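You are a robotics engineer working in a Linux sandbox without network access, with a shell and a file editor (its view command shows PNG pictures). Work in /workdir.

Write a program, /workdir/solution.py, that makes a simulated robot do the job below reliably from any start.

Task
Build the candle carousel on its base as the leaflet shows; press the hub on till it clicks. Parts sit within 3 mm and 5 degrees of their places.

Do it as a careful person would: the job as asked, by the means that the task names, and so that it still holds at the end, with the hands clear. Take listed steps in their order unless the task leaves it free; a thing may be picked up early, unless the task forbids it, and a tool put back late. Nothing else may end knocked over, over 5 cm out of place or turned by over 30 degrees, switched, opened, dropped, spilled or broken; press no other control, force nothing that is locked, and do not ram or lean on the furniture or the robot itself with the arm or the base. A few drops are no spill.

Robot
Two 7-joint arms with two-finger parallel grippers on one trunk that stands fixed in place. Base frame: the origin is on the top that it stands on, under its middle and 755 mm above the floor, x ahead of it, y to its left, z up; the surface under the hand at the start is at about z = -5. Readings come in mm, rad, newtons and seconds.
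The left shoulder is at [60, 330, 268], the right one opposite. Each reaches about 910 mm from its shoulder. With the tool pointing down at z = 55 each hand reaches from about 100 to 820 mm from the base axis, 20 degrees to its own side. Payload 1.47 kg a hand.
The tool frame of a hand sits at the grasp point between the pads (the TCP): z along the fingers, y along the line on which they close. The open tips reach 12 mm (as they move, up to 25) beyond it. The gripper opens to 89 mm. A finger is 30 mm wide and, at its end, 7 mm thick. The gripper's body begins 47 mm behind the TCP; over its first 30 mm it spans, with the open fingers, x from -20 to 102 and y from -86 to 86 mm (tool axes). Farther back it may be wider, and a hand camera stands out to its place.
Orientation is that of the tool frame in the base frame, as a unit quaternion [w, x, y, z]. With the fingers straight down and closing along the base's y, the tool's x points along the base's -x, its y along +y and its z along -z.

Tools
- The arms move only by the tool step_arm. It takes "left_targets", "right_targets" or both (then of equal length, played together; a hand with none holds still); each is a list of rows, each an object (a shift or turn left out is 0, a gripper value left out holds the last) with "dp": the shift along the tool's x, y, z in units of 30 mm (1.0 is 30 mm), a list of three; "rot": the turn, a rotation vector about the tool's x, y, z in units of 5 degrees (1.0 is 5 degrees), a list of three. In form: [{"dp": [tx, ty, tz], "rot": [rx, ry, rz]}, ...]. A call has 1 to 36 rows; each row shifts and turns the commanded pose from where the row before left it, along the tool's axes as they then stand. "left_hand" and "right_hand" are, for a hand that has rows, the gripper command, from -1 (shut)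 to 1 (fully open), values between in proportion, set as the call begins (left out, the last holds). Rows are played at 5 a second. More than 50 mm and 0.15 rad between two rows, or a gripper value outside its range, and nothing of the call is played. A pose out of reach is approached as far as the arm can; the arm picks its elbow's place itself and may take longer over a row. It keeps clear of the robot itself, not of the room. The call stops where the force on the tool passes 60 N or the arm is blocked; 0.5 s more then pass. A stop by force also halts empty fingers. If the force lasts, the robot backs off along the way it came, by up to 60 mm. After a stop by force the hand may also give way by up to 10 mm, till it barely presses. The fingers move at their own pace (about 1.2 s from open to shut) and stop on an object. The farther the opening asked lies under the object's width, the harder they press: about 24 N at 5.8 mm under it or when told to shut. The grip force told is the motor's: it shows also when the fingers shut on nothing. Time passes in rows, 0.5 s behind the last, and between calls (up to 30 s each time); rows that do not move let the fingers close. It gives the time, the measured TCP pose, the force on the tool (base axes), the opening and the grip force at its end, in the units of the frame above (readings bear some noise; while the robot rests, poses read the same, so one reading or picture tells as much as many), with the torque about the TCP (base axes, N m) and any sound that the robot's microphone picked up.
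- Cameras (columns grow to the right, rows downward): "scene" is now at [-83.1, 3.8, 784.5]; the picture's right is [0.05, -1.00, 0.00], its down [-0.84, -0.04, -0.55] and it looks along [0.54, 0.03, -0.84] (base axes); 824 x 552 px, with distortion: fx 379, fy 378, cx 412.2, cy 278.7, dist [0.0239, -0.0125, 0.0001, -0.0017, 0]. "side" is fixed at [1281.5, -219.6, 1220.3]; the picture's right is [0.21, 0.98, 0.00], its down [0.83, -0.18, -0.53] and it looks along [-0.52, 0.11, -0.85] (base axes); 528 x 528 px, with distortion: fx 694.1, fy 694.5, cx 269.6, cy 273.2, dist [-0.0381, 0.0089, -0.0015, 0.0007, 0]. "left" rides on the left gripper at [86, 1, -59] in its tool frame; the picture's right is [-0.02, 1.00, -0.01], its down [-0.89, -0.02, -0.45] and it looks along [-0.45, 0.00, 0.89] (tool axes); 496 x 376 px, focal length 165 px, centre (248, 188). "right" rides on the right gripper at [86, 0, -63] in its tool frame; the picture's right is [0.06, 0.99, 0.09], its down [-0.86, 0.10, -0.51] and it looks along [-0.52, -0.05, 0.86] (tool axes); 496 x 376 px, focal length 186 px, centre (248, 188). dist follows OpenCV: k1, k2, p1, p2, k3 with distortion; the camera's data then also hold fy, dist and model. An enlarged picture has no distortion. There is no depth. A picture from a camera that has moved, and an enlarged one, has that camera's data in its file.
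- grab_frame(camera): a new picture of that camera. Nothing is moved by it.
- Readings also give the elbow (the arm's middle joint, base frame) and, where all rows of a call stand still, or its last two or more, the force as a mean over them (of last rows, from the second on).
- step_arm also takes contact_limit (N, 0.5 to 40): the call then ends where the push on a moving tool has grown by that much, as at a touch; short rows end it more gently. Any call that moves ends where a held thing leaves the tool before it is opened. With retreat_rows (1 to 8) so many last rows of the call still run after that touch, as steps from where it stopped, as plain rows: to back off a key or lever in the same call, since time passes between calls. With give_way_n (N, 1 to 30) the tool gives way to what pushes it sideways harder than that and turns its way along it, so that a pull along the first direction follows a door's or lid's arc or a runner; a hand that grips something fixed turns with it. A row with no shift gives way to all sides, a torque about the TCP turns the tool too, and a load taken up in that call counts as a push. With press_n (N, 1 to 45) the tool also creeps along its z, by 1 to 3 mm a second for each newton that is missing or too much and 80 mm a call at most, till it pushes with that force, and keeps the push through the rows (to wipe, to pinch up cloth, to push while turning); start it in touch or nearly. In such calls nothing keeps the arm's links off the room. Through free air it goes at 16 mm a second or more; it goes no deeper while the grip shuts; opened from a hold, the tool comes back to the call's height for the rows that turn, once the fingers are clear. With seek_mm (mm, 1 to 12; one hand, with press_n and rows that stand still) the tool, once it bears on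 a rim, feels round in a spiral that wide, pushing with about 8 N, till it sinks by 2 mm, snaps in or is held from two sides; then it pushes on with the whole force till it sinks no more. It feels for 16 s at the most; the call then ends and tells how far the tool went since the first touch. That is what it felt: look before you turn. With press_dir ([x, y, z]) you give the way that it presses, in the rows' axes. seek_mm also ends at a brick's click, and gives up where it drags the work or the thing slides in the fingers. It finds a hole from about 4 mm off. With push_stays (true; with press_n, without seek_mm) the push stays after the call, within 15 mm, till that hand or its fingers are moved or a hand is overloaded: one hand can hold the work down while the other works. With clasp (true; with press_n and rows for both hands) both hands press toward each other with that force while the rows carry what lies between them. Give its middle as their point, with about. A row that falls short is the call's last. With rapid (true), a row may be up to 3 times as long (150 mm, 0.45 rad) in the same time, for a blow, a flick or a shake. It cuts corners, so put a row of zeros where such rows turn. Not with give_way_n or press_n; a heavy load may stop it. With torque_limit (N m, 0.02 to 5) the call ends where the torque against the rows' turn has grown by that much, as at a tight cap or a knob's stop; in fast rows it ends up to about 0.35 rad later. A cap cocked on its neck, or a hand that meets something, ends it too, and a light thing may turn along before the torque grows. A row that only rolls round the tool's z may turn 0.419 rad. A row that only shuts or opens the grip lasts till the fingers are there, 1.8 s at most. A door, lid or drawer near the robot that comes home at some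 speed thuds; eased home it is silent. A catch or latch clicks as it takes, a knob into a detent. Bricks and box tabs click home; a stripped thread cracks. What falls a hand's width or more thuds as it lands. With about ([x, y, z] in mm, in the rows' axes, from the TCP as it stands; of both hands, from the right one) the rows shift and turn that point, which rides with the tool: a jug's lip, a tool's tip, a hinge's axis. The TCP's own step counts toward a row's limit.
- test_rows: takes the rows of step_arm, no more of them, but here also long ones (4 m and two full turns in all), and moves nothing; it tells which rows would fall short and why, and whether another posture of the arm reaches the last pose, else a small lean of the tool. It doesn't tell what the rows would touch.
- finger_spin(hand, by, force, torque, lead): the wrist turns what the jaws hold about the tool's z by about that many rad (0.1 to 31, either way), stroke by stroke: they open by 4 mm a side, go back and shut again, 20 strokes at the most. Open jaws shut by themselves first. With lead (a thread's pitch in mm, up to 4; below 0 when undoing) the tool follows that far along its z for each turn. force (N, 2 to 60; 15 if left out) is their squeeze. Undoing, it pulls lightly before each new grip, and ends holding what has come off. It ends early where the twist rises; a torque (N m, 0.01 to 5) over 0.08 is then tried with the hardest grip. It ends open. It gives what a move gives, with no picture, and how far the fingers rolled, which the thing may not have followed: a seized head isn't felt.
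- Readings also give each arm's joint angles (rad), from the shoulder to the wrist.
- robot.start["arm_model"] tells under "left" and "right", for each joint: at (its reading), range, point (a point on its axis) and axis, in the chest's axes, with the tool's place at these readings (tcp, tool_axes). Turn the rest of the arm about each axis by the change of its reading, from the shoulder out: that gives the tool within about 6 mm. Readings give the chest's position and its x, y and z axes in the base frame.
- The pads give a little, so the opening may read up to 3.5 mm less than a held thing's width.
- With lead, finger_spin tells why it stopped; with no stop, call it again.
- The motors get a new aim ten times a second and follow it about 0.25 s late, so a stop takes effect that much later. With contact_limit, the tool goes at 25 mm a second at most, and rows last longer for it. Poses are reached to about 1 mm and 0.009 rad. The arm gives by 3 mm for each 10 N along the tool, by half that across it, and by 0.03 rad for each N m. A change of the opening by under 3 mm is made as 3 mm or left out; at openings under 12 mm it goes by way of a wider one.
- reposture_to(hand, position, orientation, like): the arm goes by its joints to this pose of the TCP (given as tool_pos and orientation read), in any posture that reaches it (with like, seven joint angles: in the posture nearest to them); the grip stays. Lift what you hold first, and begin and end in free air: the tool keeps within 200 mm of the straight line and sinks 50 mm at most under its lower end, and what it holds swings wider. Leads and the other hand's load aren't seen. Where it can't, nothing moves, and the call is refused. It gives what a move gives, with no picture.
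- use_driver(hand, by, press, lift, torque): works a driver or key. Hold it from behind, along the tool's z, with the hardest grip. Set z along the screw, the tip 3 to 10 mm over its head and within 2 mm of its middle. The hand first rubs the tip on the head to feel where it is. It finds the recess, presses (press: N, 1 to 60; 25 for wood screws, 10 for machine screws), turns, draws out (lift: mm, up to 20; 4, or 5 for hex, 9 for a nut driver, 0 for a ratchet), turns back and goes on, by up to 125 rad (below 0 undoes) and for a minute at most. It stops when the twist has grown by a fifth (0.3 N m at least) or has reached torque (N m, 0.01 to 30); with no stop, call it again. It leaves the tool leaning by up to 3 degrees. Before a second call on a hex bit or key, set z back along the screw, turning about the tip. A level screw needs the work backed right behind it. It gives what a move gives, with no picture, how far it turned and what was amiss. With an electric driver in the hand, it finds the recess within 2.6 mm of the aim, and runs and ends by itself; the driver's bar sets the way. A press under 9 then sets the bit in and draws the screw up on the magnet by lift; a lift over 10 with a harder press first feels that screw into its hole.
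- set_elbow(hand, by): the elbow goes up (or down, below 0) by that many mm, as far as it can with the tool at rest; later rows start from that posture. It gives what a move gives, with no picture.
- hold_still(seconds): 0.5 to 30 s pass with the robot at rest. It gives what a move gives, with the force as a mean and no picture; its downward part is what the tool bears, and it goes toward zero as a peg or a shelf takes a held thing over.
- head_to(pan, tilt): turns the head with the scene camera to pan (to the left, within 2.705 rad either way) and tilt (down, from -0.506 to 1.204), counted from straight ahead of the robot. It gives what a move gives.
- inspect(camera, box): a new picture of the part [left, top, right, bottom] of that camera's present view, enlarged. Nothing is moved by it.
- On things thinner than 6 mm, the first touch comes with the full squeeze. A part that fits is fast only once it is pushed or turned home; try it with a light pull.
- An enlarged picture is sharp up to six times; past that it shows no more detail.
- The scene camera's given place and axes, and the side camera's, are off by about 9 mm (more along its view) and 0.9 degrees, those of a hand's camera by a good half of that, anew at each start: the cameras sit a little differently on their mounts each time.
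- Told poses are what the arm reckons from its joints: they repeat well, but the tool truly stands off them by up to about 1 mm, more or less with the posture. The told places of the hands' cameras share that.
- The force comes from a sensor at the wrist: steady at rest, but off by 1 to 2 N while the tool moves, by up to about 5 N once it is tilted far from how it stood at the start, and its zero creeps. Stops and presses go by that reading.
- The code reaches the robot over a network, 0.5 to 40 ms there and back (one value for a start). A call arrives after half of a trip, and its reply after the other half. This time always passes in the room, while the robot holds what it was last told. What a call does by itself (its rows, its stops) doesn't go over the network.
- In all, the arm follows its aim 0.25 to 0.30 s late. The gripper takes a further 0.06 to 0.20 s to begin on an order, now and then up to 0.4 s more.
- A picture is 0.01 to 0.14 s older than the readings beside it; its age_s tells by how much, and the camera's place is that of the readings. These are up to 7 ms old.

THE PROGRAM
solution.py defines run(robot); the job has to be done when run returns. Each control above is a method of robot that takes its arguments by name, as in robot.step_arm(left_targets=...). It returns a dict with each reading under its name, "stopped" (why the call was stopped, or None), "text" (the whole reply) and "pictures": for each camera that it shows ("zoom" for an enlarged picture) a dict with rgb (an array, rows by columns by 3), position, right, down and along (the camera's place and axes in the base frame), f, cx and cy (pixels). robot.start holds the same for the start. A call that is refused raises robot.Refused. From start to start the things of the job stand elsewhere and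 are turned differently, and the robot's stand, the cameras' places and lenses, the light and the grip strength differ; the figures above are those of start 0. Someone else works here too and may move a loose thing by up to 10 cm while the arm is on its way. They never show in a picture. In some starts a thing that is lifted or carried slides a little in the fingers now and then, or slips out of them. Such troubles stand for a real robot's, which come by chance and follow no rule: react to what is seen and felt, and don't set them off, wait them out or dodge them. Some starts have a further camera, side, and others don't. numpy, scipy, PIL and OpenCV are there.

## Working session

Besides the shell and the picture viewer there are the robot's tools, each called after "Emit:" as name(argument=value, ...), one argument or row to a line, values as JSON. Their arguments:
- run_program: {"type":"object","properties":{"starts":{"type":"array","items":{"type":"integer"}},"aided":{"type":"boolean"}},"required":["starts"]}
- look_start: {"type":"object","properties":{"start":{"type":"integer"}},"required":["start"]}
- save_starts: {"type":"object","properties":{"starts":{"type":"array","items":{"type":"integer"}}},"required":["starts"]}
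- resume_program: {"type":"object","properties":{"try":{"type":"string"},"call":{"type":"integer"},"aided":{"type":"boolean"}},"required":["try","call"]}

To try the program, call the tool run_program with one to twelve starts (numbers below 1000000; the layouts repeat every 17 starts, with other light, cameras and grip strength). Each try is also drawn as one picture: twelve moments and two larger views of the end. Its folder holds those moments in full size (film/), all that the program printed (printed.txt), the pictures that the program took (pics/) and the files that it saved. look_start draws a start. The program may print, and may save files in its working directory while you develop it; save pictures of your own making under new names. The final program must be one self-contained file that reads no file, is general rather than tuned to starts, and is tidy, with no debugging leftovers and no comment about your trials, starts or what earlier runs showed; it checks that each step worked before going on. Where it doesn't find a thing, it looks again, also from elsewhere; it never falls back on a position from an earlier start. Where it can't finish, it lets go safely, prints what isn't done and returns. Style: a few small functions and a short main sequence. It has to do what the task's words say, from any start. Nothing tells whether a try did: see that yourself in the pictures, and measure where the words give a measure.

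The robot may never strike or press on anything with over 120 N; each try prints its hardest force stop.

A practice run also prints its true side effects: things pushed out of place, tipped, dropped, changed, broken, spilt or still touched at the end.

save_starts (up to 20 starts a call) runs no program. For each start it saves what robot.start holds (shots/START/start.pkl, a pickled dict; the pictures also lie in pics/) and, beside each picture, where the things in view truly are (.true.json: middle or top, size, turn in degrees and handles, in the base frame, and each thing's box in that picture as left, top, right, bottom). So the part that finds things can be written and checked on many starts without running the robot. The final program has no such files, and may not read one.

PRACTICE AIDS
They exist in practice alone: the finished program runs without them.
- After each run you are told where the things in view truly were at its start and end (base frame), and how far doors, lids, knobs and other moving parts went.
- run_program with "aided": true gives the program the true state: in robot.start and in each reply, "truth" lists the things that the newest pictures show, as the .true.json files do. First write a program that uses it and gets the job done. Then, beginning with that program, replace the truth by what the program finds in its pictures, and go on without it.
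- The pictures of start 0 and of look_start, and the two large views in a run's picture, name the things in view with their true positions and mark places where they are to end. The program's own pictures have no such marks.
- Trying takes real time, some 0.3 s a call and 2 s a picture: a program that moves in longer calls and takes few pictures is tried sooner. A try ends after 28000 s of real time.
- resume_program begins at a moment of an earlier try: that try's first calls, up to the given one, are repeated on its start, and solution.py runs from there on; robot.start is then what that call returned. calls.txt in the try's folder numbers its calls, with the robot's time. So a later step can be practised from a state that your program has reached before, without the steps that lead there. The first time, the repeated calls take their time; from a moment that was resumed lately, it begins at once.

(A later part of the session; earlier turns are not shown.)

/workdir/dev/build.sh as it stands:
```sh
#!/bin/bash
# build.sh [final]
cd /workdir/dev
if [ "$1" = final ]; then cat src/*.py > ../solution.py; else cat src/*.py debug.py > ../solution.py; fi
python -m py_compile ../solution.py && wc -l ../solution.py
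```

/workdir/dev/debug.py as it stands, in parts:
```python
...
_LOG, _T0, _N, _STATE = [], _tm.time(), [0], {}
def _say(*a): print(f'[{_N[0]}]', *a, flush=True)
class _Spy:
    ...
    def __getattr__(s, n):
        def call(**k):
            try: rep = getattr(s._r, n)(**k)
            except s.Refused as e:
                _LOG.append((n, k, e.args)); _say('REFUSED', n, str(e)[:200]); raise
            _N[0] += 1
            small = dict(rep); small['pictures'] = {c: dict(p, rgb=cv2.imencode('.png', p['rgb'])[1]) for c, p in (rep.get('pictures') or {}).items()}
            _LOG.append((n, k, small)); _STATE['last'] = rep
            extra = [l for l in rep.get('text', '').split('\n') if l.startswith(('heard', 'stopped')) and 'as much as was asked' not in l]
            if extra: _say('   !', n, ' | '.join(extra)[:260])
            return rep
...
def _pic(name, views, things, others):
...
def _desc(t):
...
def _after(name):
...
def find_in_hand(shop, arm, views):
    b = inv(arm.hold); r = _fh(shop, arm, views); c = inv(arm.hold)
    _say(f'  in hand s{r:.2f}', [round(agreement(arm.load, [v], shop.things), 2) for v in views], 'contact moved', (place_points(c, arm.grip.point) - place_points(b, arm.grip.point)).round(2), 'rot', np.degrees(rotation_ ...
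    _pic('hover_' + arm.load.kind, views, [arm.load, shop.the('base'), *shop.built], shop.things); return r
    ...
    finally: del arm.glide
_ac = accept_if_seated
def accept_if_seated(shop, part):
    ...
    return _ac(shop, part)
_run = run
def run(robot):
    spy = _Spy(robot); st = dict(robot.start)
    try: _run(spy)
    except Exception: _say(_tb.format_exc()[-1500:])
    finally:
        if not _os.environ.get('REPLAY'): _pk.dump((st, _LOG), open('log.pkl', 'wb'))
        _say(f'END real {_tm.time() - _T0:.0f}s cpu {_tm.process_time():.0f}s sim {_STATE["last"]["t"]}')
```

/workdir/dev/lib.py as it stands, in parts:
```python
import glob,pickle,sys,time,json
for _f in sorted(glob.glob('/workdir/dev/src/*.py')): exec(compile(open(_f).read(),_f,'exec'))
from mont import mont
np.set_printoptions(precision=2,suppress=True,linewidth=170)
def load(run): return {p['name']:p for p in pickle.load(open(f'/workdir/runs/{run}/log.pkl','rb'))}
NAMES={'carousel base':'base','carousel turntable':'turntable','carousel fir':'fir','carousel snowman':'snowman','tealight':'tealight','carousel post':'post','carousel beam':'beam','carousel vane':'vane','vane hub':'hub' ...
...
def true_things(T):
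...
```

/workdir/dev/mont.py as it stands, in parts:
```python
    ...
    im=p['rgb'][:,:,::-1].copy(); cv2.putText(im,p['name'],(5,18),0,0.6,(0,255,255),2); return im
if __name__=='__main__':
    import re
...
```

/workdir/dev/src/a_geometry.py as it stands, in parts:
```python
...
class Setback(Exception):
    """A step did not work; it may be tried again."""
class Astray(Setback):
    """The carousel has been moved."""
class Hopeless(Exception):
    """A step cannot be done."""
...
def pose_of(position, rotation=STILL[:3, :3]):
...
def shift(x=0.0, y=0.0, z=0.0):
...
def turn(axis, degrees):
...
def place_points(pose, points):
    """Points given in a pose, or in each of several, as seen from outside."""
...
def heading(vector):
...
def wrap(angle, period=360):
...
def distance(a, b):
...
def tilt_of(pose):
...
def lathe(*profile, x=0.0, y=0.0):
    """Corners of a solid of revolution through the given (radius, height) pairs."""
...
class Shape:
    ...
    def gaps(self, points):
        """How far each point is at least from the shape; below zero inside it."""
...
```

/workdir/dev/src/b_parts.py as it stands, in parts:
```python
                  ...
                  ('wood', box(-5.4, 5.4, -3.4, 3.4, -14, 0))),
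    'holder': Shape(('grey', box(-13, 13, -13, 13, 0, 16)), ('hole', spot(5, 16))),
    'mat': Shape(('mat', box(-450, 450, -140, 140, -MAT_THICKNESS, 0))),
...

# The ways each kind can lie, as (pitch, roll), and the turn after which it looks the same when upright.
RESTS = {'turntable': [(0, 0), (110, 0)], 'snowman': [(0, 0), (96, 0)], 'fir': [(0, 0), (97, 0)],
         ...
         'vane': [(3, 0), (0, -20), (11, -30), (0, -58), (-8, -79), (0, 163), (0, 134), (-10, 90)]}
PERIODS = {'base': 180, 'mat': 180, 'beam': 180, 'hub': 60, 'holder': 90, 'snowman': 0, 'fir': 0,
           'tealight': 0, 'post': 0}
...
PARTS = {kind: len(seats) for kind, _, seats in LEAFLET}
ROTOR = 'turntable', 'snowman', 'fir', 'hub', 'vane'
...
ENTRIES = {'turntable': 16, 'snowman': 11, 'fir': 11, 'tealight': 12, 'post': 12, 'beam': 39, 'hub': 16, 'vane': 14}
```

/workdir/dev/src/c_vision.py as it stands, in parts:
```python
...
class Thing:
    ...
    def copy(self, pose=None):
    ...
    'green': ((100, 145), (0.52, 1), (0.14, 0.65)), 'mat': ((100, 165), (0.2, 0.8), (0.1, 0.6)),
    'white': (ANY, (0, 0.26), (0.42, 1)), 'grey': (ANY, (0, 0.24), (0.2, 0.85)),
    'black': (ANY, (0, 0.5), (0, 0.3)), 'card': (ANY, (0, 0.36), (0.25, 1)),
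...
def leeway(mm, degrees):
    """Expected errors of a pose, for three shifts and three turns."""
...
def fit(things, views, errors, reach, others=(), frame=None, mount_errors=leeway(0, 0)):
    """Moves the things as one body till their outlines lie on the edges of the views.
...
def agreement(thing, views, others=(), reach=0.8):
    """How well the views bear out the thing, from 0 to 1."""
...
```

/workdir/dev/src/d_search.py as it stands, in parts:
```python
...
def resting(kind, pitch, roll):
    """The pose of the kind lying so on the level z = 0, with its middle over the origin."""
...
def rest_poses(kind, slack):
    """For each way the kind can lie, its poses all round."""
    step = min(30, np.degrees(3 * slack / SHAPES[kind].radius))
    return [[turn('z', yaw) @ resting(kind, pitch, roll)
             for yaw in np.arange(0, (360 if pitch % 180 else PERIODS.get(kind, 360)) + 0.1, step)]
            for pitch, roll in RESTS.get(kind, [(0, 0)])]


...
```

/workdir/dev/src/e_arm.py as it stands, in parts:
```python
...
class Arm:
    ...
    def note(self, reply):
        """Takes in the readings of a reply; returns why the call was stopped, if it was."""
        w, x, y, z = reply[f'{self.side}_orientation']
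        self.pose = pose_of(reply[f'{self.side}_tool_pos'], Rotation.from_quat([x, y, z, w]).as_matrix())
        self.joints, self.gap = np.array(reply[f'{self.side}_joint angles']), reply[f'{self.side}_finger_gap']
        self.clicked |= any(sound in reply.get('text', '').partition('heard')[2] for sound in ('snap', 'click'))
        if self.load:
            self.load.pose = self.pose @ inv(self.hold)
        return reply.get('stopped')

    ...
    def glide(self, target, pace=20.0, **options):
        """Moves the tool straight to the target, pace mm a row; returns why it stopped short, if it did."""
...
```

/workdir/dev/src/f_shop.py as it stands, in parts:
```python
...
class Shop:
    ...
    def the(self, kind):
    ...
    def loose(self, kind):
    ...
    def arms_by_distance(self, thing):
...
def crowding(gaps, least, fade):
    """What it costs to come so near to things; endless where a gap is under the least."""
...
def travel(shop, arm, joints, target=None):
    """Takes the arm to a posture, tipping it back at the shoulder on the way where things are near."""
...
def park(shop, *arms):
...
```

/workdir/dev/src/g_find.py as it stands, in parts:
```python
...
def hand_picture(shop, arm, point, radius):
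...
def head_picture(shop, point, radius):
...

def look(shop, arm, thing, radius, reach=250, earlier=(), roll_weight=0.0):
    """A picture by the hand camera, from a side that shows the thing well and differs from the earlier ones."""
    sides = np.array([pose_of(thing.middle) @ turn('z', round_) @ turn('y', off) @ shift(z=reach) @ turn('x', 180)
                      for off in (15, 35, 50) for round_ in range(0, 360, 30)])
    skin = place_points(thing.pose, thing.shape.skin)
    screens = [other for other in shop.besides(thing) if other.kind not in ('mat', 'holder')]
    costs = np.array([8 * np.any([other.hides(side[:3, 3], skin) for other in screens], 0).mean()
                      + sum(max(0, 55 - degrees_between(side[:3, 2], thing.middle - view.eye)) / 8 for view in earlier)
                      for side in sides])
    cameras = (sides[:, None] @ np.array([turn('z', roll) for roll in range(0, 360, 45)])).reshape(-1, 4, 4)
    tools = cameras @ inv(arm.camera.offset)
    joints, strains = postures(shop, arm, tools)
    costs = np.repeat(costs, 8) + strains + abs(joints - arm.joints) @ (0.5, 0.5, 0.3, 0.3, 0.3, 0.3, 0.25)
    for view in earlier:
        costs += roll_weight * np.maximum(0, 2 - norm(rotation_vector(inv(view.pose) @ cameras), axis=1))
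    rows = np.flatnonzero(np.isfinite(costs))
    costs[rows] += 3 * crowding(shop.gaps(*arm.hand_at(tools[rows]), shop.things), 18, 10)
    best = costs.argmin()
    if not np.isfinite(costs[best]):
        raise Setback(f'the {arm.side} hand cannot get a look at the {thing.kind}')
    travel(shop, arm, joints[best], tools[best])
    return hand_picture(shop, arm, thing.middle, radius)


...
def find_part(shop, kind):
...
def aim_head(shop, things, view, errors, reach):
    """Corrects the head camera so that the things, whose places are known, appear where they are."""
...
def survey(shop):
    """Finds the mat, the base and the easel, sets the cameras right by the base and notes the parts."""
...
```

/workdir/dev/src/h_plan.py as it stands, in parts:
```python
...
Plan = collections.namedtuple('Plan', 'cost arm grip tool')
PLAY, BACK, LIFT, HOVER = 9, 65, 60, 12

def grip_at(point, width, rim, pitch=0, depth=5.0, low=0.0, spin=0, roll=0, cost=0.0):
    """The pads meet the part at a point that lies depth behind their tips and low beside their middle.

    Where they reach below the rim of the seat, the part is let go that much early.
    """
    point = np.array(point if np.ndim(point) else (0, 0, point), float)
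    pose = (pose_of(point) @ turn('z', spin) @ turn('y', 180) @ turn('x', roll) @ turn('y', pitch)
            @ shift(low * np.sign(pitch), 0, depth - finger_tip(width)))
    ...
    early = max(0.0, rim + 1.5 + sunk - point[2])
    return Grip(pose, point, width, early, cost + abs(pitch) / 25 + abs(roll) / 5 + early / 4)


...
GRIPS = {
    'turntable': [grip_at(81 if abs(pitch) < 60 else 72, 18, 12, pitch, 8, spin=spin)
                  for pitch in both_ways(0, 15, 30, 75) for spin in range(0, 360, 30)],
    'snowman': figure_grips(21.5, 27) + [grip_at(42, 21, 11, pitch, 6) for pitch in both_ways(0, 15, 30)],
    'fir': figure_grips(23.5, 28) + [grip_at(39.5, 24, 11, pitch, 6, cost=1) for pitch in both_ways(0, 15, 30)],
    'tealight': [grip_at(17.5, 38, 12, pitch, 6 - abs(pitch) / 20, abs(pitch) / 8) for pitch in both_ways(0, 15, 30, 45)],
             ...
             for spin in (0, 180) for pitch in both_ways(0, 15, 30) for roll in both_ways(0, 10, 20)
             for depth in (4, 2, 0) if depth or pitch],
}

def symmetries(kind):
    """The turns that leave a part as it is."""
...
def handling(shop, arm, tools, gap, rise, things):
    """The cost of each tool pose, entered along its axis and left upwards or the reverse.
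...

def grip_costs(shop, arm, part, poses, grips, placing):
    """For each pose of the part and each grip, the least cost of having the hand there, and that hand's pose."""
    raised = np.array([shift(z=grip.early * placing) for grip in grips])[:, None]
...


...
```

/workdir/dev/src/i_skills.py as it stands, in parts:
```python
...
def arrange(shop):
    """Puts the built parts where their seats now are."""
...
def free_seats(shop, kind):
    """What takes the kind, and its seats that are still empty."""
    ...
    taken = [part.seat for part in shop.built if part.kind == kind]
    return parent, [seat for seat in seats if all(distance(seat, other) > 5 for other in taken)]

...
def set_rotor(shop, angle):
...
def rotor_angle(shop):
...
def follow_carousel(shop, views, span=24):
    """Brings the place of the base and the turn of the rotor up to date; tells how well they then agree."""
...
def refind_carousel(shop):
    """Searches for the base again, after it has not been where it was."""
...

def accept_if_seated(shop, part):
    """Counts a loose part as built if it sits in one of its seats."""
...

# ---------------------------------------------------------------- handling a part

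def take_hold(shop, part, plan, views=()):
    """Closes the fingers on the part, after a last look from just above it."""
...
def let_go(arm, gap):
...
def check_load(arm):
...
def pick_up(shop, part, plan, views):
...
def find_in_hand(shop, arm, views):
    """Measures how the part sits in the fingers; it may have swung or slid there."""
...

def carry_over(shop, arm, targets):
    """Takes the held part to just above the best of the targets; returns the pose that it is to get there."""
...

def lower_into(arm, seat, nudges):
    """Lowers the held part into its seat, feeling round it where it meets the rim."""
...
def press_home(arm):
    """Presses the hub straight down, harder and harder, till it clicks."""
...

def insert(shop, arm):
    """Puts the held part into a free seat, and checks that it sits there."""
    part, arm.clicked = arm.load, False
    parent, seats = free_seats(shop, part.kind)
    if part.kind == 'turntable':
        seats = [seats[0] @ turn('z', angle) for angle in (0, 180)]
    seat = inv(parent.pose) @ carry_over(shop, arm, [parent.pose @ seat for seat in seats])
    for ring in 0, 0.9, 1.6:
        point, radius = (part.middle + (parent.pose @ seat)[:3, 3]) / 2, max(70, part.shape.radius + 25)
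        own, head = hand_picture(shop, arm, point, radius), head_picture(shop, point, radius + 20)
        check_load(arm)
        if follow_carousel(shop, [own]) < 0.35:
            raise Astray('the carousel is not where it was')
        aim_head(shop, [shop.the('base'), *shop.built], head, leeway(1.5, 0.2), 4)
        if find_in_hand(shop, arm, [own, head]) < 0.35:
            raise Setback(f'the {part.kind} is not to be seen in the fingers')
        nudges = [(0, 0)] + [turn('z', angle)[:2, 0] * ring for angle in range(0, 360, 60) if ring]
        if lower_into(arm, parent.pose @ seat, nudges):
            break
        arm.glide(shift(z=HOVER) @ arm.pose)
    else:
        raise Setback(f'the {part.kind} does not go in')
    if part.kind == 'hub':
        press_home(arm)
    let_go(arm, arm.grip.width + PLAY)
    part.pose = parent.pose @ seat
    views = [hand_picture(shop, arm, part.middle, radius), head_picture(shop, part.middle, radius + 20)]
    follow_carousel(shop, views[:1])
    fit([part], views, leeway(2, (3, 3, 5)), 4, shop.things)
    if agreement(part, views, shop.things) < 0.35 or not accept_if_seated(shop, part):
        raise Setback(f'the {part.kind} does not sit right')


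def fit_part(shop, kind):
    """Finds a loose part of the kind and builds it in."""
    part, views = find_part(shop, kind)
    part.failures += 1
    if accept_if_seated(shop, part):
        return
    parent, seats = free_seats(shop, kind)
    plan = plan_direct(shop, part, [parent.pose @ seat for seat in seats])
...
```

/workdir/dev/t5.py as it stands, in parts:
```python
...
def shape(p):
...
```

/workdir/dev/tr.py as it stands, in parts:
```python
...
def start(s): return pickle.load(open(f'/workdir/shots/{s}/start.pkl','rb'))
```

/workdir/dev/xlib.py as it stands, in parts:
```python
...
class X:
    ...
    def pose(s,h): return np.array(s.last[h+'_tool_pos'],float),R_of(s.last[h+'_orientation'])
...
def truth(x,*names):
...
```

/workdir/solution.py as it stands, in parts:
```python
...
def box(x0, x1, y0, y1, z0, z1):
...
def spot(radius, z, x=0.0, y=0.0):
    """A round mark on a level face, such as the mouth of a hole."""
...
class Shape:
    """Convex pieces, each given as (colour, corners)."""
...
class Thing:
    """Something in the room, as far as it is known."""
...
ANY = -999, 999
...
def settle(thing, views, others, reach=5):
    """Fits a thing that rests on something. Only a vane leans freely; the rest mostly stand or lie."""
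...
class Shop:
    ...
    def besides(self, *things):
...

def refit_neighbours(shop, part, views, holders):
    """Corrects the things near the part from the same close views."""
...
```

View /workdir/dev/v.png

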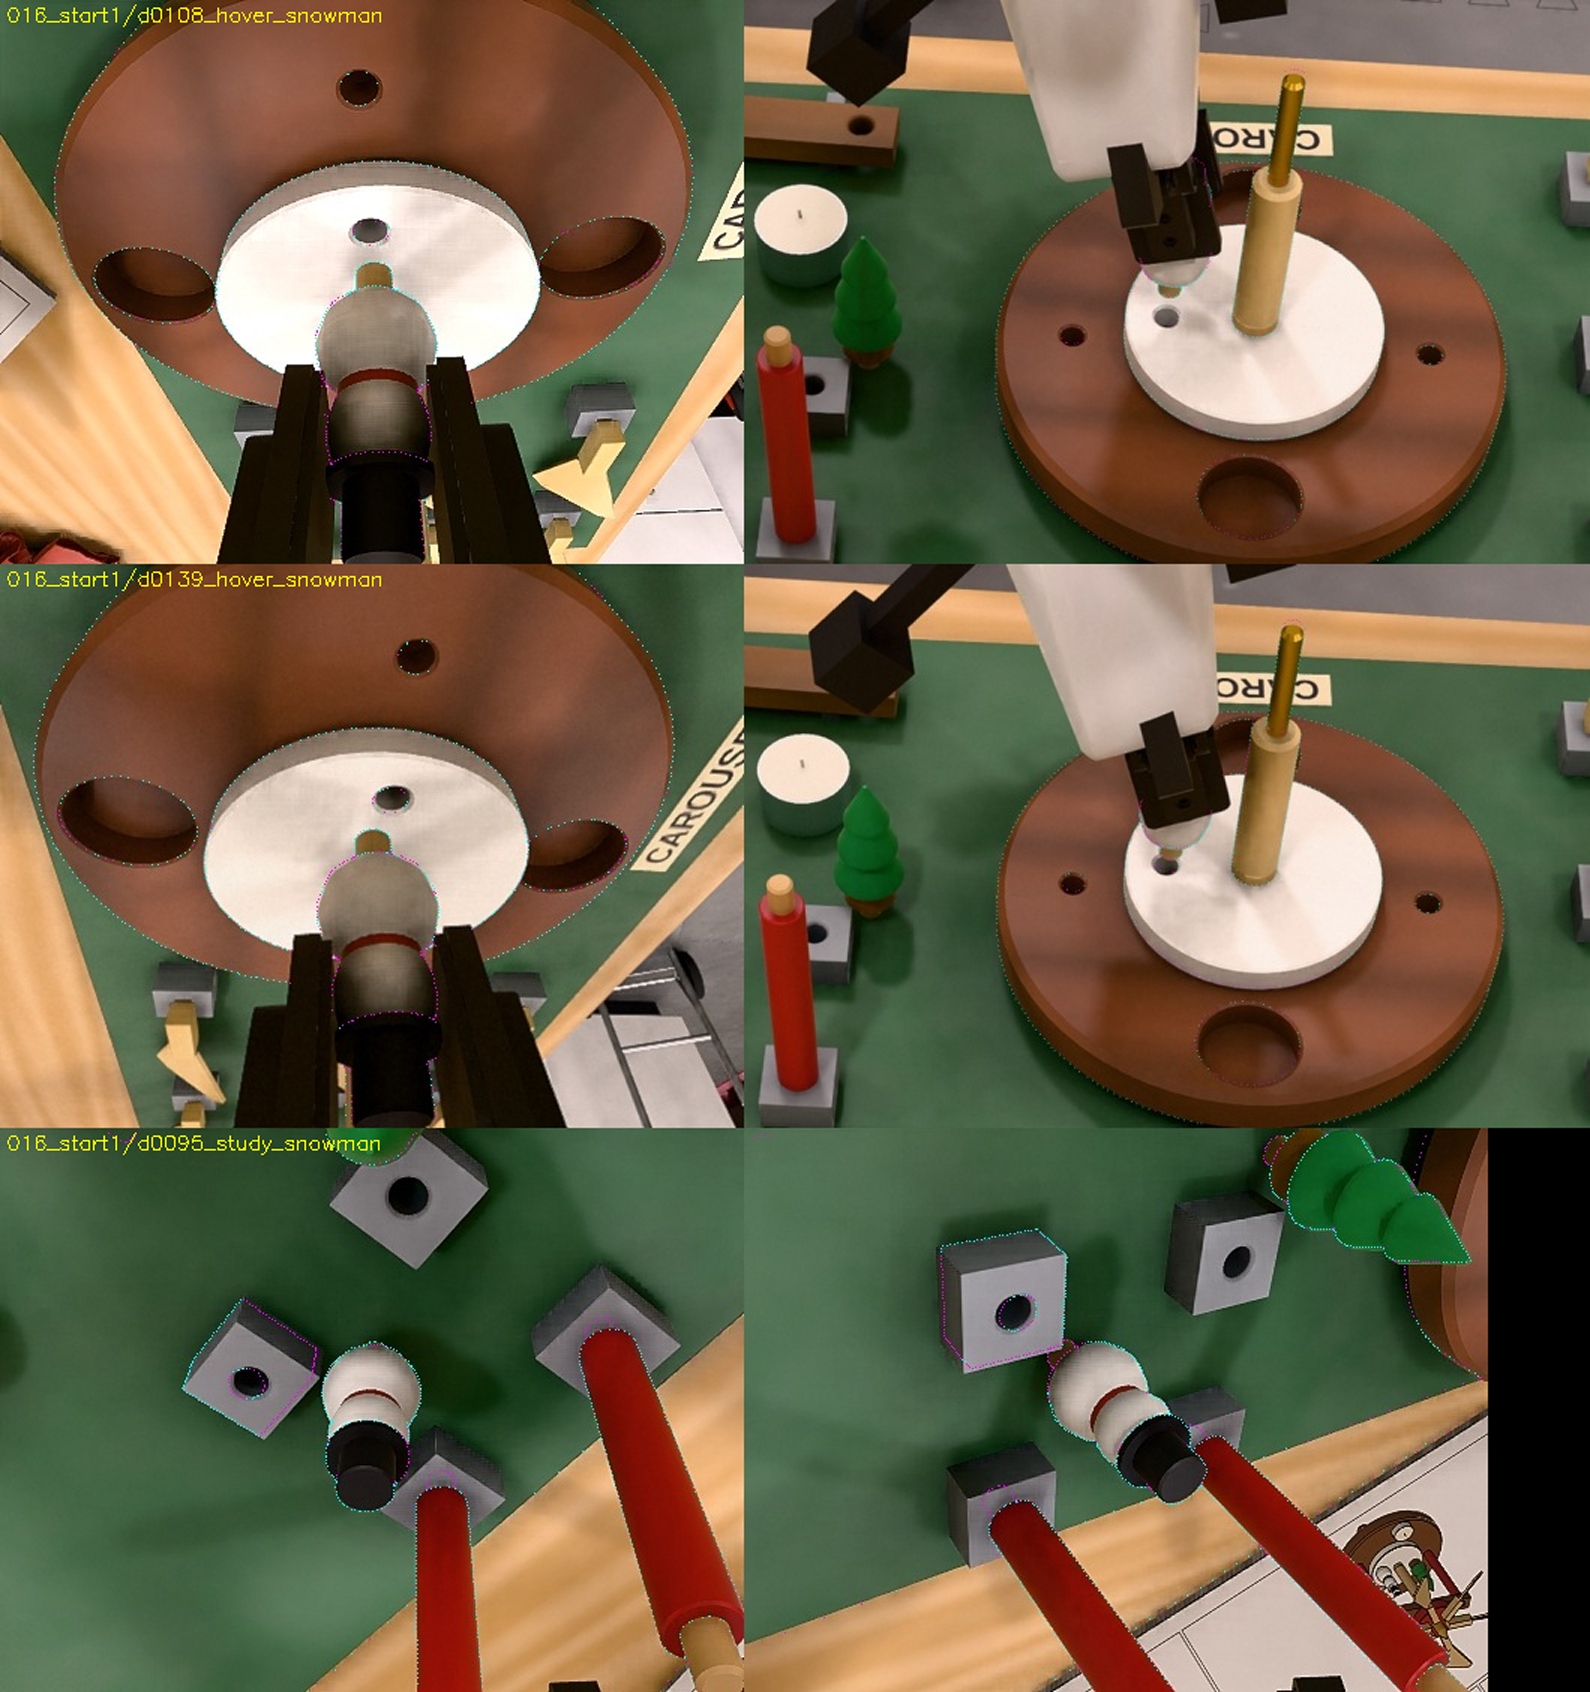

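```bash
cd /workdir/dev; cat > replay.py <<'EOF'
"""replay.py RUN [stop_call]: runs the current code against the recorded replies; leaves shop in G['SHOP']"""
import sys,os,glob,pickle,cv2,numpy as np
os.environ['REPLAY']='1'
class Stop(BaseException): pass
def records(run):
    st,log=pickle.load(open(f'/workdir/runs/{run}/log.pkl','rb')); return st,log
def decode(rep):
    return dict(rep,pictures={c:dict(p,rgb=cv2.imdecode(p['rgb'],1)) for c,p in rep['pictures'].items()})
class Fake:
    class Refused(Exception): pass
    def __init__(s,run,stop): s.start,s.log=records(run); s.i=0; s.n=0; s.stop=stop
    def __getattr__(s,n):
        def call(**k):
            if s.i>=len(s.log) or s.n>=s.stop: raise Stop('end')
            name,kw,rep=s.log[s.i]
            if name!=n: raise Stop(f'diverged at {s.n}: {n} vs recorded {name}')
            s.i+=1
            if isinstance(rep,tuple): raise s.Refused(*rep)
            s.n+=1; return decode(rep)
        return call
def replay(run,stop=99999,old=True,hook=None,quiet=False):
    os.makedirs('/workdir/runs/replay',exist_ok=True); os.chdir('/workdir/runs/replay')
    for f in glob.glob('*.jpg'): os.remove(f)
    G={}
    if old: src=open(f'/workdir/runs/{run}/solution.py').read()
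    else: src=''.join(open(f).read() for f in sorted(glob.glob('/workdir/dev/src/*.py')))+open('/workdir/dev/debug.py').read()
    if quiet: os.environ['NOPIC']='1'; G['print']=lambda *a,**k:None
    exec(compile(src,'solution','exec'),G)
    S=G['Shop']
    def Shop(r): G['SHOP']=S(r); return G['SHOP']
    G['Shop']=Shop
    if hook: hook(G)
    try: G['_run'](G['_Spy'](Fake(run,stop)))
    except Stop as e: print('STOP',e)
    return G
if __name__=='__main__': replay(sys.argv[1],int(sys.argv[2]) if len(sys.argv)>2 else 99999,len(sys.argv)<4)
EOF
cat > t8.py <<'EOF'
from replay import *
V=[]
def hook(G):
    f=G['refit_neighbours']
    def w(shop,part,views,holders): V.append(views); return f(shop,part,views,holders)
    G['refit_neighbours']=w
G=replay('016_start1',96,hook=hook,quiet=True); globals().update({k:v for k,v in G.items() if k not in('print','__builtins__')})
print(pickle.load(open('/workdir/runs/016_start1/log.pkl','rb'))[1][20][2].keys())
h=[t for t in SHOP.things if t.kind=='holder'][0]; G['COLOURS']['grey']=(ANY,(0,.45),(.08,.9))
for w in (13,14,15):
  for H in (14,16,18):
    t=Thing('holder',h.pose,Shape(('grey',box(-w,w,-w,w,0,H)),('hole',spot(5,H)))); settle(t,V[-1],SHOP.besides(h),5); print(w,H,t.pose[:3,3],round(t.score,2),SHOP.floor)
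EOF
time python t8.py
```

```text
STOP end
dict_keys(['stopped', 'text', '1.68 times; it has an f, cx and cy of its own', 'pictures'])
13 14 [530.82  67.78  12.84] 0.34 10.832814126675542
13 16 [531.45  67.75  11.06] 0.41 10.832814126675542
13 18 [529.83  67.91   8.78] 0.45 10.832814126675542
14 14 [530.8   68.55  12.05] 0.66 10.832814126675542
14 16 [530.76  68.63  10.57] 0.61 10.832814126675542
14 18 [530.79  68.58   8.33] 0.71 10.832814126675542
15 14 [530.79  68.69  11.2 ] 0.38 10.832814126675542
15 16 [530.84  68.7    9.21] 0.55 10.832814126675542
15 18 [530.86  68.71   7.22] 0.54 10.832814126675542
real	0m34.559s
user	0m46.926s
sys	0m0.906s
```

```bash
cd /workdir/dev; python - <<'EOF'
def sub(p,a,b):
    s=open(p).read(); assert a in s,(p,a); open(p,'w').write(s.replace(a,b))
sub('src/b_parts.py',"box(-13, 13, -13, 13, 0, 16)","box(-14, 14, -14, 14, 0, 16)")
s=open('src/b_parts.py').read(); i=s.index("# The ways each kind can lie"); j=s.index("PERIODS =")
s=s[:i]+'''# The ways each kind lies on a level top and propped on something, as (pitch, roll).
RESTS = {'turntable': [(0, 0), (110, 0)], 'snowman': [(0, 0), (96, 0)], 'fir': [(0, 0), (97, 0)],
         'tealight': [(0, 0), (90, 0), (180, 0)], 'post': [(0, 0), (90, 0)], 'beam': [(0, 0), (0, 90)],
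         'hub': [(0, 0), (137, 0)], 'vane': [(11, -30), (0, -58), (-8, -79), (-10, 90), (0, 134), (0, 163)]}
PROPPED = {'tealight': [(35, 0)], 'hub': [(90, 0)], 'vane': [(3, 0), (0, -20)]}
# The turn about its axis after which a kind looks the same; 0 for the round ones.
'''+s[j:]
open('src/b_parts.py','w').write(s)
sub('src/d_search.py',"for pitch, roll in RESTS.get(kind, [(0, 0)])]","for pitch, roll in RESTS.get(kind, [(0, 0)]) + PROPPED.get(kind, [])]")
sub('src/c_vision.py',"""    'white': (ANY, (0, 0.26), (0.42, 1)), 'grey': (ANY, (0, 0.24), (0.2, 0.85)),""","""    'white': (ANY, (0, 0.28), (0.3, 1)), 'grey': (ANY, (0, 0.34), (0.12, 0.85)),""")
sub('src/h_plan.py',"""             for depth in (4, 2, 0) if depth or pitch],""","""             for depth in (4, 2, 0) if depth or pitch]
    + [grip_at((23, 0, 6), 12, -99, 0, 3, spin=spin, roll=roll) for spin in (0, 180) for roll in (-90, 90, 180)],""")
sub('src/h_plan.py',"abs(roll) / 5 +","abs(wrap(roll, 90)) / 5 +")
s=open('src/h_plan.py').read(); i=s.index("def grip_costs")
s=s[:i]+'''def grip_costs(shop, arm, part, poses, grips, rise, raised=0.0):
    """For each pose of the part and each grip: the least cost of having the hand there, and the hand's pose."""
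    tools = np.array(poses)[:, None, None] @ symmetries(part.kind) @ np.array([grip.pose for grip in grips])[:, None]
    tools[..., 2, 3] += np.reshape(raised, (-1, 1))
    cost, widths = np.zeros(tools.shape[:3]), np.array([grip.width for grip in grips])
    for width in set(widths):
        some = tools[:, widths == width]
        cost[:, widths == width] = handling(shop, arm, some.reshape(-1, 4, 4), width + PLAY, rise,
                                            shop.besides(part))[0].reshape(some.shape[:3])
    return cost.min(2), np.take_along_axis(tools, cost.argmin(2)[..., None, None, None], 2)[:, :, 0]


def ways_to_take(shop, arm, part):
    """A plan for each grip with which the arm can take the part as it lies."""
    grips = GRIPS[part.kind]
    costs, tools = grip_costs(shop, arm, part, [part.pose], grips, LIFT)
    return [Plan(cost + grip.cost + arm.parked, arm, grip, tool)
            for cost, grip, tool in zip(costs[0], grips, tools[0]) if np.isfinite(cost)]


def seating_costs(shop, arm, part, grips):
    """For each grip, the least cost of putting the part into a free seat."""
    parent, seats = free_seats(shop, part.kind)
    return grip_costs(shop, arm, part, [parent.pose @ seat for seat in seats], grips, ENTRIES[part.kind] + HOVER,
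                      [grip.early for grip in grips])[0].min(0)


def cheapest(plans):
    return min(plans, key=lambda plan: plan.cost, default=Plan(np.inf, None, None, None))


def plan_direct(shop, part, takes):
    """The best of the ways to take the part for going straight to a seat."""
    return cheapest(plan._replace(cost=plan.cost + cost) for arm, plans in takes.items() if plans
                    for plan, cost in zip(plans, seating_costs(shop, arm, part, [plan.grip for plan in plans])))


def plan_with_turn(shop, part, takes):
    """The same with the rotor turned first, and by how much."""
    angle, plans = rotor_angle(shop), {}
    for by in 40, -40, 80, -80, 120, -120, 160, -160:
        set_rotor(shop, angle + by)
        plans[by] = plan_direct(shop, part, takes)
    set_rotor(shop, angle)
    by = min(plans, key=lambda key: plans[key].cost + abs(key) / 100)
    return plans[by], by


def free_spots(shop, part, count):
    """Places on the mat with room for the part, well apart."""
    mat = shop.the('mat')
    length, width, _ = mat.shape.corners.max(0) - max(40, 0.8 * part.shape.radius)
    local = np.array([(x, y, 0) for x in np.arange(-length, length, 20) for y in np.linspace(-width, width, 9)])
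    points = place_points(mat.pose, local)
    column = points[:, None] + [(0, 0, 10), (0, 0, 40), (0, 0, 100)]
    room = shop.gaps(column, np.full(3, part.shape.radius + 10), shop.besides(part, mat))[:, 1:].min(1)
    costs = norm(points - shop.the('base').middle, axis=1) / 25 + abs(local[:, 1]) / 10 - np.minimum(room, 20)
    spots = []
    for point in points[[row for row in costs.argsort() if room[row] > -0.5 * part.shape.radius]]:
        if len(spots) < count and all(norm(point - other) > 120 for other in spots):
            spots.append(point)
    return spots


def lying_places(shop, part, rests):
    """Poses in which the part could be left on the mat, with what each costs."""
    places, costs = [], []
    for point, (rank, rest) in itertools.product(free_spots(shop, part, 3), enumerate(rests)):
        for yaw in range(0, 360 if rest[0] else PERIODS.get(part.kind, 360) or 1, 40):
            places.append(pose_of(point) @ turn('z', yaw) @ resting(part.kind, *rest))
            costs.append(2.0 * rank)
    skins = place_points(np.reshape(places, (-1, 4, 4)), part.shape.skin)
    costs = costs + crowding(shop.gaps(skins, np.zeros(skins.shape[1]), shop.besides(part, shop.the('mat')))[:, 1:], 4, 8)
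    return np.reshape(places, (-1, 4, 4))[np.isfinite(costs)], costs[np.isfinite(costs)]


def plan_detour(shop, part, takes):
    """The best way to lay the part down elsewhere or otherwise, so that it can then be seated; and that place."""
    places, extra = lying_places(shop, part, RESTS[part.kind][:2])
    onward, options = np.full(len(places), np.inf), []
    for arm in shop.arms if len(places) else ():
        seatings = seating_costs(shop, arm, part, GRIPS[part.kind]) + [grip.cost for grip in GRIPS[part.kind]]
        rows = [row for row in seatings.argsort()[:24] if np.isfinite(seatings[row])]
        if rows:
            costs = grip_costs(shop, arm, part, places, [GRIPS[part.kind][row] for row in rows], LIFT)[0]
            onward = np.minimum(onward, (costs + seatings[rows]).min(1))
    good = [row for row in (onward + extra).argsort()[:24] if np.isfinite(onward[row])]
    for arm, plans in takes.items():
        plans = sorted(plans, key=lambda plan: plan.cost)[:24]
        if plans and good:
            costs = grip_costs(shop, arm, part, places[good], [plan.grip for plan in plans], LIFT, DROP)[0]
            costs += (onward + extra)[good, None] + [plan.cost for plan in plans]
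            place, plan = np.unravel_index(costs.argmin(), costs.shape)
            options.append((plans[plan]._replace(cost=costs.min()), places[good[place]]))
    return min(options, key=lambda option: option[0].cost, default=(cheapest([]), None))
'''
s=s.replace("PLAY, BACK, LIFT, HOVER = 9, 65, 60, 12","PLAY, BACK, LIFT, HOVER, DROP = 9, 65, 60, 12, 4")
open('src/h_plan.py','w').write(s)

s=open('src/i_skills.py').read()
s=s.replace('''    return parent, [seat for seat in seats if all(distance(seat, other) > 5 for other in taken)]''','''    seats = [seat for seat in seats if all(distance(seat, other) > 5 for other in taken)]
    return parent, [seat @ turn('z', angle) for seat in seats for angle in ((0, 180) if kind == 'turntable' else (0,))]''')
i=s.index("def accept_if_seated"); j=s.index("# ---------------------------------------------------------------- handling a part")
s=s[:i]+'''def count_as_built(shop, part, parent, seat):
    angle = heading((inv(parent.pose @ seat) @ part.pose)[:, 0]) if part.kind in ('turntable', 'hub') else 0
    part.parent, part.seat = parent, seat @ turn('z', angle)
    shop.built.append(part)
    arrange(shop)


def accept_if_seated(shop, part):
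    """Counts a part that was found as built if it sits in one of its seats."""
    parent, seats = free_seats(shop, part.kind)
    seat = min(seats, key=lambda one: misfit(part, parent.pose @ one))
    if misfit(part, parent.pose @ seat) < 1:
        count_as_built(shop, part, parent, seat)
    return part in shop.built


def confirm(shop, part, views):
    """Whether the views show a built part in its seat; if not, it counts as loose again."""
    seen = part.copy()
    fit([seen], views, leeway(2, (3, 3, 5)), 4, shop.besides(part))
    sits = agreement(seen, views, shop.besides(part)) > 0.35 and misfit(seen, part.pose) < 1
    shop.built.remove(part)
    if sits and part.kind in ('turntable', 'hub'):
        part.seat = part.seat @ turn('z', heading((inv(part.pose) @ seen.pose)[:, 0]))
    part.pose = seen.pose
    shop.built += [part] * sits
    arrange(shop)
    return sits


def check_work(shop):
    """Looks the carousel over from all round; whether every built part is still in its seat."""
    base = shop.the('base')
    whole, views = Thing('carousel', base.pose, Shape(('wood', lathe((80, 30), (80, 170))))), []
    for _ in range(3):
        views.append(look(shop, shop.arms_by_distance(base)[0], whole, 130, 330, views, steep=(35, 50, 62)))
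    if follow_carousel(shop, views) < 0.35:
        raise Astray('the carousel is not where it was')
    bearing = [part.parent for part in shop.built]
    return all([confirm(shop, part, views) for part in list(shop.built) if part not in bearing])


'''+s[j:]
i=s.index("def carry_over"); j=s.index("def lower_into")
s=s[:i]+'''def carry_over(shop, arm, targets, rise, raised, extra=0.0):
    """Takes the held part to above the best of the targets; returns the pose that it is to get there."""
    part, grip = arm.load, arm.grip._replace(pose=arm.hold)
    costs, tools = grip_costs(shop, arm, part, targets, [grip], rise, raised)
    if not np.isfinite(costs.min()):
        raise Setback(f'the {part.kind} cannot be put there as it is held')
    tool = tools[(costs[:, 0] + extra).argmin(), 0]
    _, _, above = handling(shop, arm, tool[None], grip.width + PLAY, rise, shop.besides(part))
    travel(shop, arm, above[0], shift(z=rise) @ tool)
    check_load(arm)
    return shift(z=-raised) @ tool @ inv(arm.hold)


def lay_down(shop, arm, places=None):
    """Leaves the held part on the mat, in one of the places given or wherever it can."""
    places, extra = lying_places(shop, arm.load, RESTS[arm.load.kind]) if places is None else (places, 0.0)
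    if not len(places):
        raise Setback(f'there is no room to put the {arm.load.kind} down')
    place = carry_over(shop, arm, places, LIFT, DROP, extra)
    find_in_hand(shop, arm, [hand_picture(shop, arm, arm.load.middle, arm.load.shape.radius + 25)])
    if not arm.glide(shift(z=8) @ place @ arm.hold, 8, contact_limit=6):
        arm.glide(shift(z=-6) @ place @ arm.hold, 1.3, contact_limit=4)
    let_go(arm, arm.grip.width + PLAY)


'''+s[j:]
i=s.index("def insert(")
s=s[:i]+'''def insert(shop, arm):
    """Puts the held part into a free seat, and checks that it sits there."""
    part, arm.clicked = arm.load, False
    parent, seats = free_seats(shop, part.kind)
    rise, radius = ENTRIES[part.kind] + HOVER, max(70, part.shape.radius + 25)
    seat = inv(parent.pose) @ carry_over(shop, arm, [parent.pose @ seat for seat in seats], rise, arm.grip.early + 1.5)
    for ring in 0, 0.9, 1.6:
        point = (part.middle + (parent.pose @ seat)[:3, 3]) / 2
        own, head = hand_picture(shop, arm, point, radius), head_picture(shop, point, radius + 20)
        check_load(arm)
        if follow_carousel(shop, [own]) < 0.35:
            raise Astray('the carousel is not where it was')
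        aim_head(shop, [shop.the('base'), *shop.built], head, leeway(1.5, 0.2), 4)
        find_in_hand(shop, arm, [own, head])
        nudges = [(0, 0)] + [turn('z', angle)[:2, 0] * ring for angle in range(0, 360, 60) if ring]
        if lower_into(arm, parent.pose @ seat, nudges):
            break
        arm.glide(shift(z=HOVER) @ arm.pose)
    else:
        raise Setback(f'the {part.kind} does not go in')
    if part.kind == 'hub':
        press_home(arm)
    let_go(arm, arm.grip.width + PLAY)
    count_as_built(shop, part, parent, min(seats, key=lambda one: distance(one, seat) + norm(one - seat)))
    views = [hand_picture(shop, arm, part.middle, radius), head_picture(shop, part.middle, radius + 20)]
    follow_carousel(shop, views[:1])
    if not confirm(shop, part, views):
        raise Setback(f'the {part.kind} does not seem to sit right')


def turn_rotor(shop, by):
    """Turns the rotor by its spindle or, once that is on, by the hub."""
    handle = [part for part in shop.built if part.kind in ('turntable', 'hub')][-1]
    grips, plans = [grip for grip in GRIPS[handle.kind] if grip.pose[2, 2] < -0.999], []
    for arm, grip in itertools.product(shop.arms, grips):
        tools = handle.pose @ symmetries(handle.kind) @ grip.pose
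        costs, joints, _ = handling(shop, arm, tools, grip.width + PLAY, LIFT, shop.besides(handle))
        ends = joints[:, 6] - np.radians(by) * (arm.axes[6] @ arm.tool[:3, 2])
        plans += [Plan(cost + grip.cost + arm.parked + abs(end) / 3, arm, grip, tool)
                  for cost, end, tool in zip(costs, ends, tools) if abs(end) < 2.8 and np.isfinite(cost)]
    plan, angle = cheapest(plans), rotor_angle(shop) + by
    if not plan.arm:
        raise Setback('no hand can turn the rotor')
    take_hold(shop, handle, plan)
    plan.arm.glide(plan.arm.pose @ turn('z', rotor_angle(shop) - angle), contact_limit=12)
    set_rotor(shop, angle)
    let_go(plan.arm, plan.grip.width + PLAY)
    follow_carousel(shop, [hand_picture(shop, plan.arm, handle.middle, 110)])


# ---------------------------------------------------------------- the job

def fit_part(shop, kind):
    """Finds a loose part of the kind and builds it in, or lays it ready for that."""
    part, views = find_part(shop, kind)
    if accept_if_seated(shop, part):
        return
    part.failures += 1
    takes = {arm: ways_to_take(shop, arm, part) for arm in shop.arms}
    plan, by, place = plan_direct(shop, part, takes), 0, None
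    if plan.cost > 16 and kind in ROTOR and kind != 'turntable':
        turned, angle = plan_with_turn(shop, part, takes)
        plan, by = (turned._replace(cost=turned.cost + 4), angle) if turned.cost + 4 < plan.cost else (plan, 0)
    if plan.cost > 20:
        detour, stop = plan_detour(shop, part, takes)
        plan, by, place = (detour, 0, stop) if detour.cost + 4 < plan.cost else (plan, by, None)
    if not np.isfinite(plan.cost):
        raise Setback(f'no grip suits the {kind} as it lies')
    if by:
        turn_rotor(shop, by)
    pick_up(shop, part, plan, views)
    if place is not None:
        part.failures = -1
        lay_down(shop, plan.arm, [place])
        return
    try:
        insert(shop, plan.arm)
    except Astray:
        refind_carousel(shop)
        insert(shop, plan.arm)


def missing(shop):
    return [kind for kind, count in PARTS.items() for _ in range(count - sum(p.kind == kind for p in shop.built))]


def free_hands(shop):
    """Puts down what a hand still holds, and forgets where a part was that has fallen."""
    for arm in shop.arms:
        arm.rest()
        check_load(arm)
        if arm.load:
            lay_down(shop, arm)


def next_move(shop):
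    """Does the next thing that the carousel needs; whether it is finished."""
    free_hands(shop)
    if missing(shop):
        fit_part(shop, missing(shop)[0])
    elif abs(wrap(rotor_angle(shop), 180)) > 3:
        turn_rotor(shop, -wrap(rotor_angle(shop), 180))
    else:
        return check_work(shop)
    return False


def build(shop):
    tries = collections.Counter()
    while tries[len(shop.built)] < 8:
        tries[len(shop.built)] += 1
        try:
            if next_move(shop):
                return
        except Astray as setback:
            print(f'Setback: {setback}.')
            refind_carousel(shop)
        except Setback as setback:
            print(f'Setback: {setback}.')
    raise Hopeless('too many setbacks')


def run(robot):
    shop = Shop(robot)
    try:
        survey(shop)
        build(shop)
        print('The carousel is built.')
    except (Setback, Hopeless) as reason:
        print(f'Stopped: {reason}. Not built in: {", ".join(missing(shop)) or "nothing"}.')
    free_hands(shop)
    park(shop, *shop.arms)
'''
open('src/i_skills.py','w').write(s)
sub('src/g_find.py',"earlier=(), roll_weight=0.0):","earlier=(), roll_weight=0.0, steep=(15, 35, 50)):")
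sub('src/g_find.py',"for off in (15, 35, 50) for","for off in steep for")
sub('src/e_arm.py',"""        self.clicked |= any(sound in reply.get('text', '').partition('heard')[2] for sound in ('snap', 'click'))""","""        self.clicked |= any(sound in reply.get('text', '').partition('heard')[2] for sound in ('snap', 'click'))""")
sub('debug.py',"_LOG.append((n, k, small)); _STATE['last'] = rep","_LOG.append((n, k, small))\n            if 't' in rep: _STATE['last'] = rep")
s=open('debug.py').read(); i=s.index("_ac = accept_if_seated"); j=s.index("_run = run")
s=s[:i]+'''_mf = misfit
def misfit(part, pose):
    m = _mf(part, pose)
    if m < 5: _say(f'  misfit {part.kind} {m:.2f}', (part.middle - part.copy(pose).middle).round(1), f'tilt {tilt_of(part.pose):.1f}')
    return m
_cf = confirm
def confirm(shop, part, views):
    r = _cf(shop, part, views)
    if not r or len(views) == 2: _say('confirm', part.kind, r, [round(float(agreement(part, [v], shop.things)), 2) for v in views]); _pic('confirm_' + part.kind, views, [part], shop.things)
    return r
@_after('plan_detour')
def _(r, shop, part, *a): _say('detour', round(r[0].cost, 1), r[0].arm and r[0].arm.side, r[1] is not None and _desc(part.copy(r[1])), f"{_STATE['dt']:.1f}s")
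@_after('turn_rotor')
def _(r, shop, by): _say('turned rotor', round(by), '->', round(rotor_angle(shop), 1))
'''+s[j:]
s=s.replace("[round(agreement(arm.load, [v], shop.things), 2) for v in views]","[round(float(agreement(arm.load, [v], shop.things)), 2) for v in views]")
s=s.replace('''        _say(f'END real''','''        _say(f'END setbacks {_STATE.get("sb", 0)} real''')
s=s.replace("_run = run\n",'''_print = print
def print(*a, **k):
    if str(a[0]).startswith('Setback'): _STATE['sb'] = _STATE.get('sb', 0) + 1
    _STATE.setdefault('out', open(_os.devnull if _os.environ.get('REPLAY') else 'trace.txt', 'w')); _STATE['out'].write(' '.join(map(str, a)) + '\\n'); _STATE['out'].flush()
    if _os.environ.get('REPLAY') or not str(a[0]).startswith('[') or 'END' in str(a[1]) or 'Traceback' in str(a[1]): _print(*a, **k)
_run = run
''').replace("_STATE.setdefault('out', open(_os.devnull if _os.environ.get('REPLAY') else 'trace.txt', 'w')); ","_STATE['out'] = _STATE.get('out') or open(_os.devnull if _os.environ.get('REPLAY') else 'trace.txt', 'w'); ")
open('debug.py','w').write(s)
EOF
cat > t7.py <<'EOF'
from lib import *
class R: 
    Refused=Exception
B=pickle.load(open('big.pkl','rb'))
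for s in map(int,sys.argv[1:]):
    r=R(); r.start=tr.start(s); shop=Shop(r)
    T=true_things(tr.truth(s)); shop.floor=T[0].pose[2,3]
    shop.things=T+[Thing('easel',B[s][2][1]),Thing('mat',shift(z=shop.floor-B[s][1][1][2,3])@B[s][1][1])]
    for kind,n in PARTS.items():
        for part in shop.loose(kind):
            t0=time.time(); takes={arm: ways_to_take(shop, arm, part) for arm in shop.arms}; parent,seats=free_seats(shop,kind); p=plan_direct(shop,part,takes)
            print(kind,round(p.cost,1),p.arm and p.arm.side,p.arm and round(p.grip.cost,1),round(time.time()-t0,1),end=' | ')
            t0=time.time(); d,pl=plan_detour(shop,part,takes); print(round(d.cost,1),pl is not None and pl[:3,3],round(time.time()-t0,1))
            part.pose=parent.pose@seats[0]; assert accept_if_seated(shop,part)
EOF
python t7.py 1; ./build.sh; (for i in $(seq 40); do sleep 30; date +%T; ps -eo pcpu,rss,args --sort=-pcpu | head -4 | cut -c1-100; done > /tmp/mon.txt 2>&1 &) 
```

```text
turntable 4.2 left 0.0 0.2 | 8.3 [524.43 197.55  12.  ] 0.4
snowman 4.5 right 0.6 0.9 | 8.6 [553.02  64.72  12.  ] 4.0
fir 5.5 right 1.1 0.9 | 9.9 [ 653.13 -111.92   12.  ] 3.1
tealight 5.4 right 0.5 0.7 | 10.1 [565.98 -18.09  12.  ] 2.2
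tealight 5.4 left 0.5 0.4 | 10.1 [565.98 -18.09  12.  ] 2.3
post 3.8 right 0.0 1.0 | 7.9 [550.96  34.38  12.  ] 5.0
post 3.8 right 0.0 0.8 | 7.9 [550.96  34.38  12.  ] 5.3
beam 4.6 right 0.5 0.1 | 8.9 [576.1   50.    12.02] 1.1
hub 4.9 left 1.0 0.2 | 7.9 [568.92   1.69  12.02] 1.1
vane 4.6 right 0.0 0.8 | 9.6 [ 655.94 -325.68   27.21] 2.4
vane 5.4 right 0.6 0.5 | 10.8 [ 580.06 -354.84   27.21] 2.3
vane 4.7 right 0.0 0.6 | 9.7 [ 535.64 -327.86   27.21] 2.4
vane 4.6 right 0.0 0.5 | 9.6 [ 535.64 -327.86   27.21] 1.8
vane 4.7 right 0.0 0.5 | 9.7 [ 535.64 -327.86   27.21] 1.6
vane 6.0 right 1.2 0.3 | 11.0 [ 535.64 -327.86   27.21] 1.3
1793 ../solution.py
```

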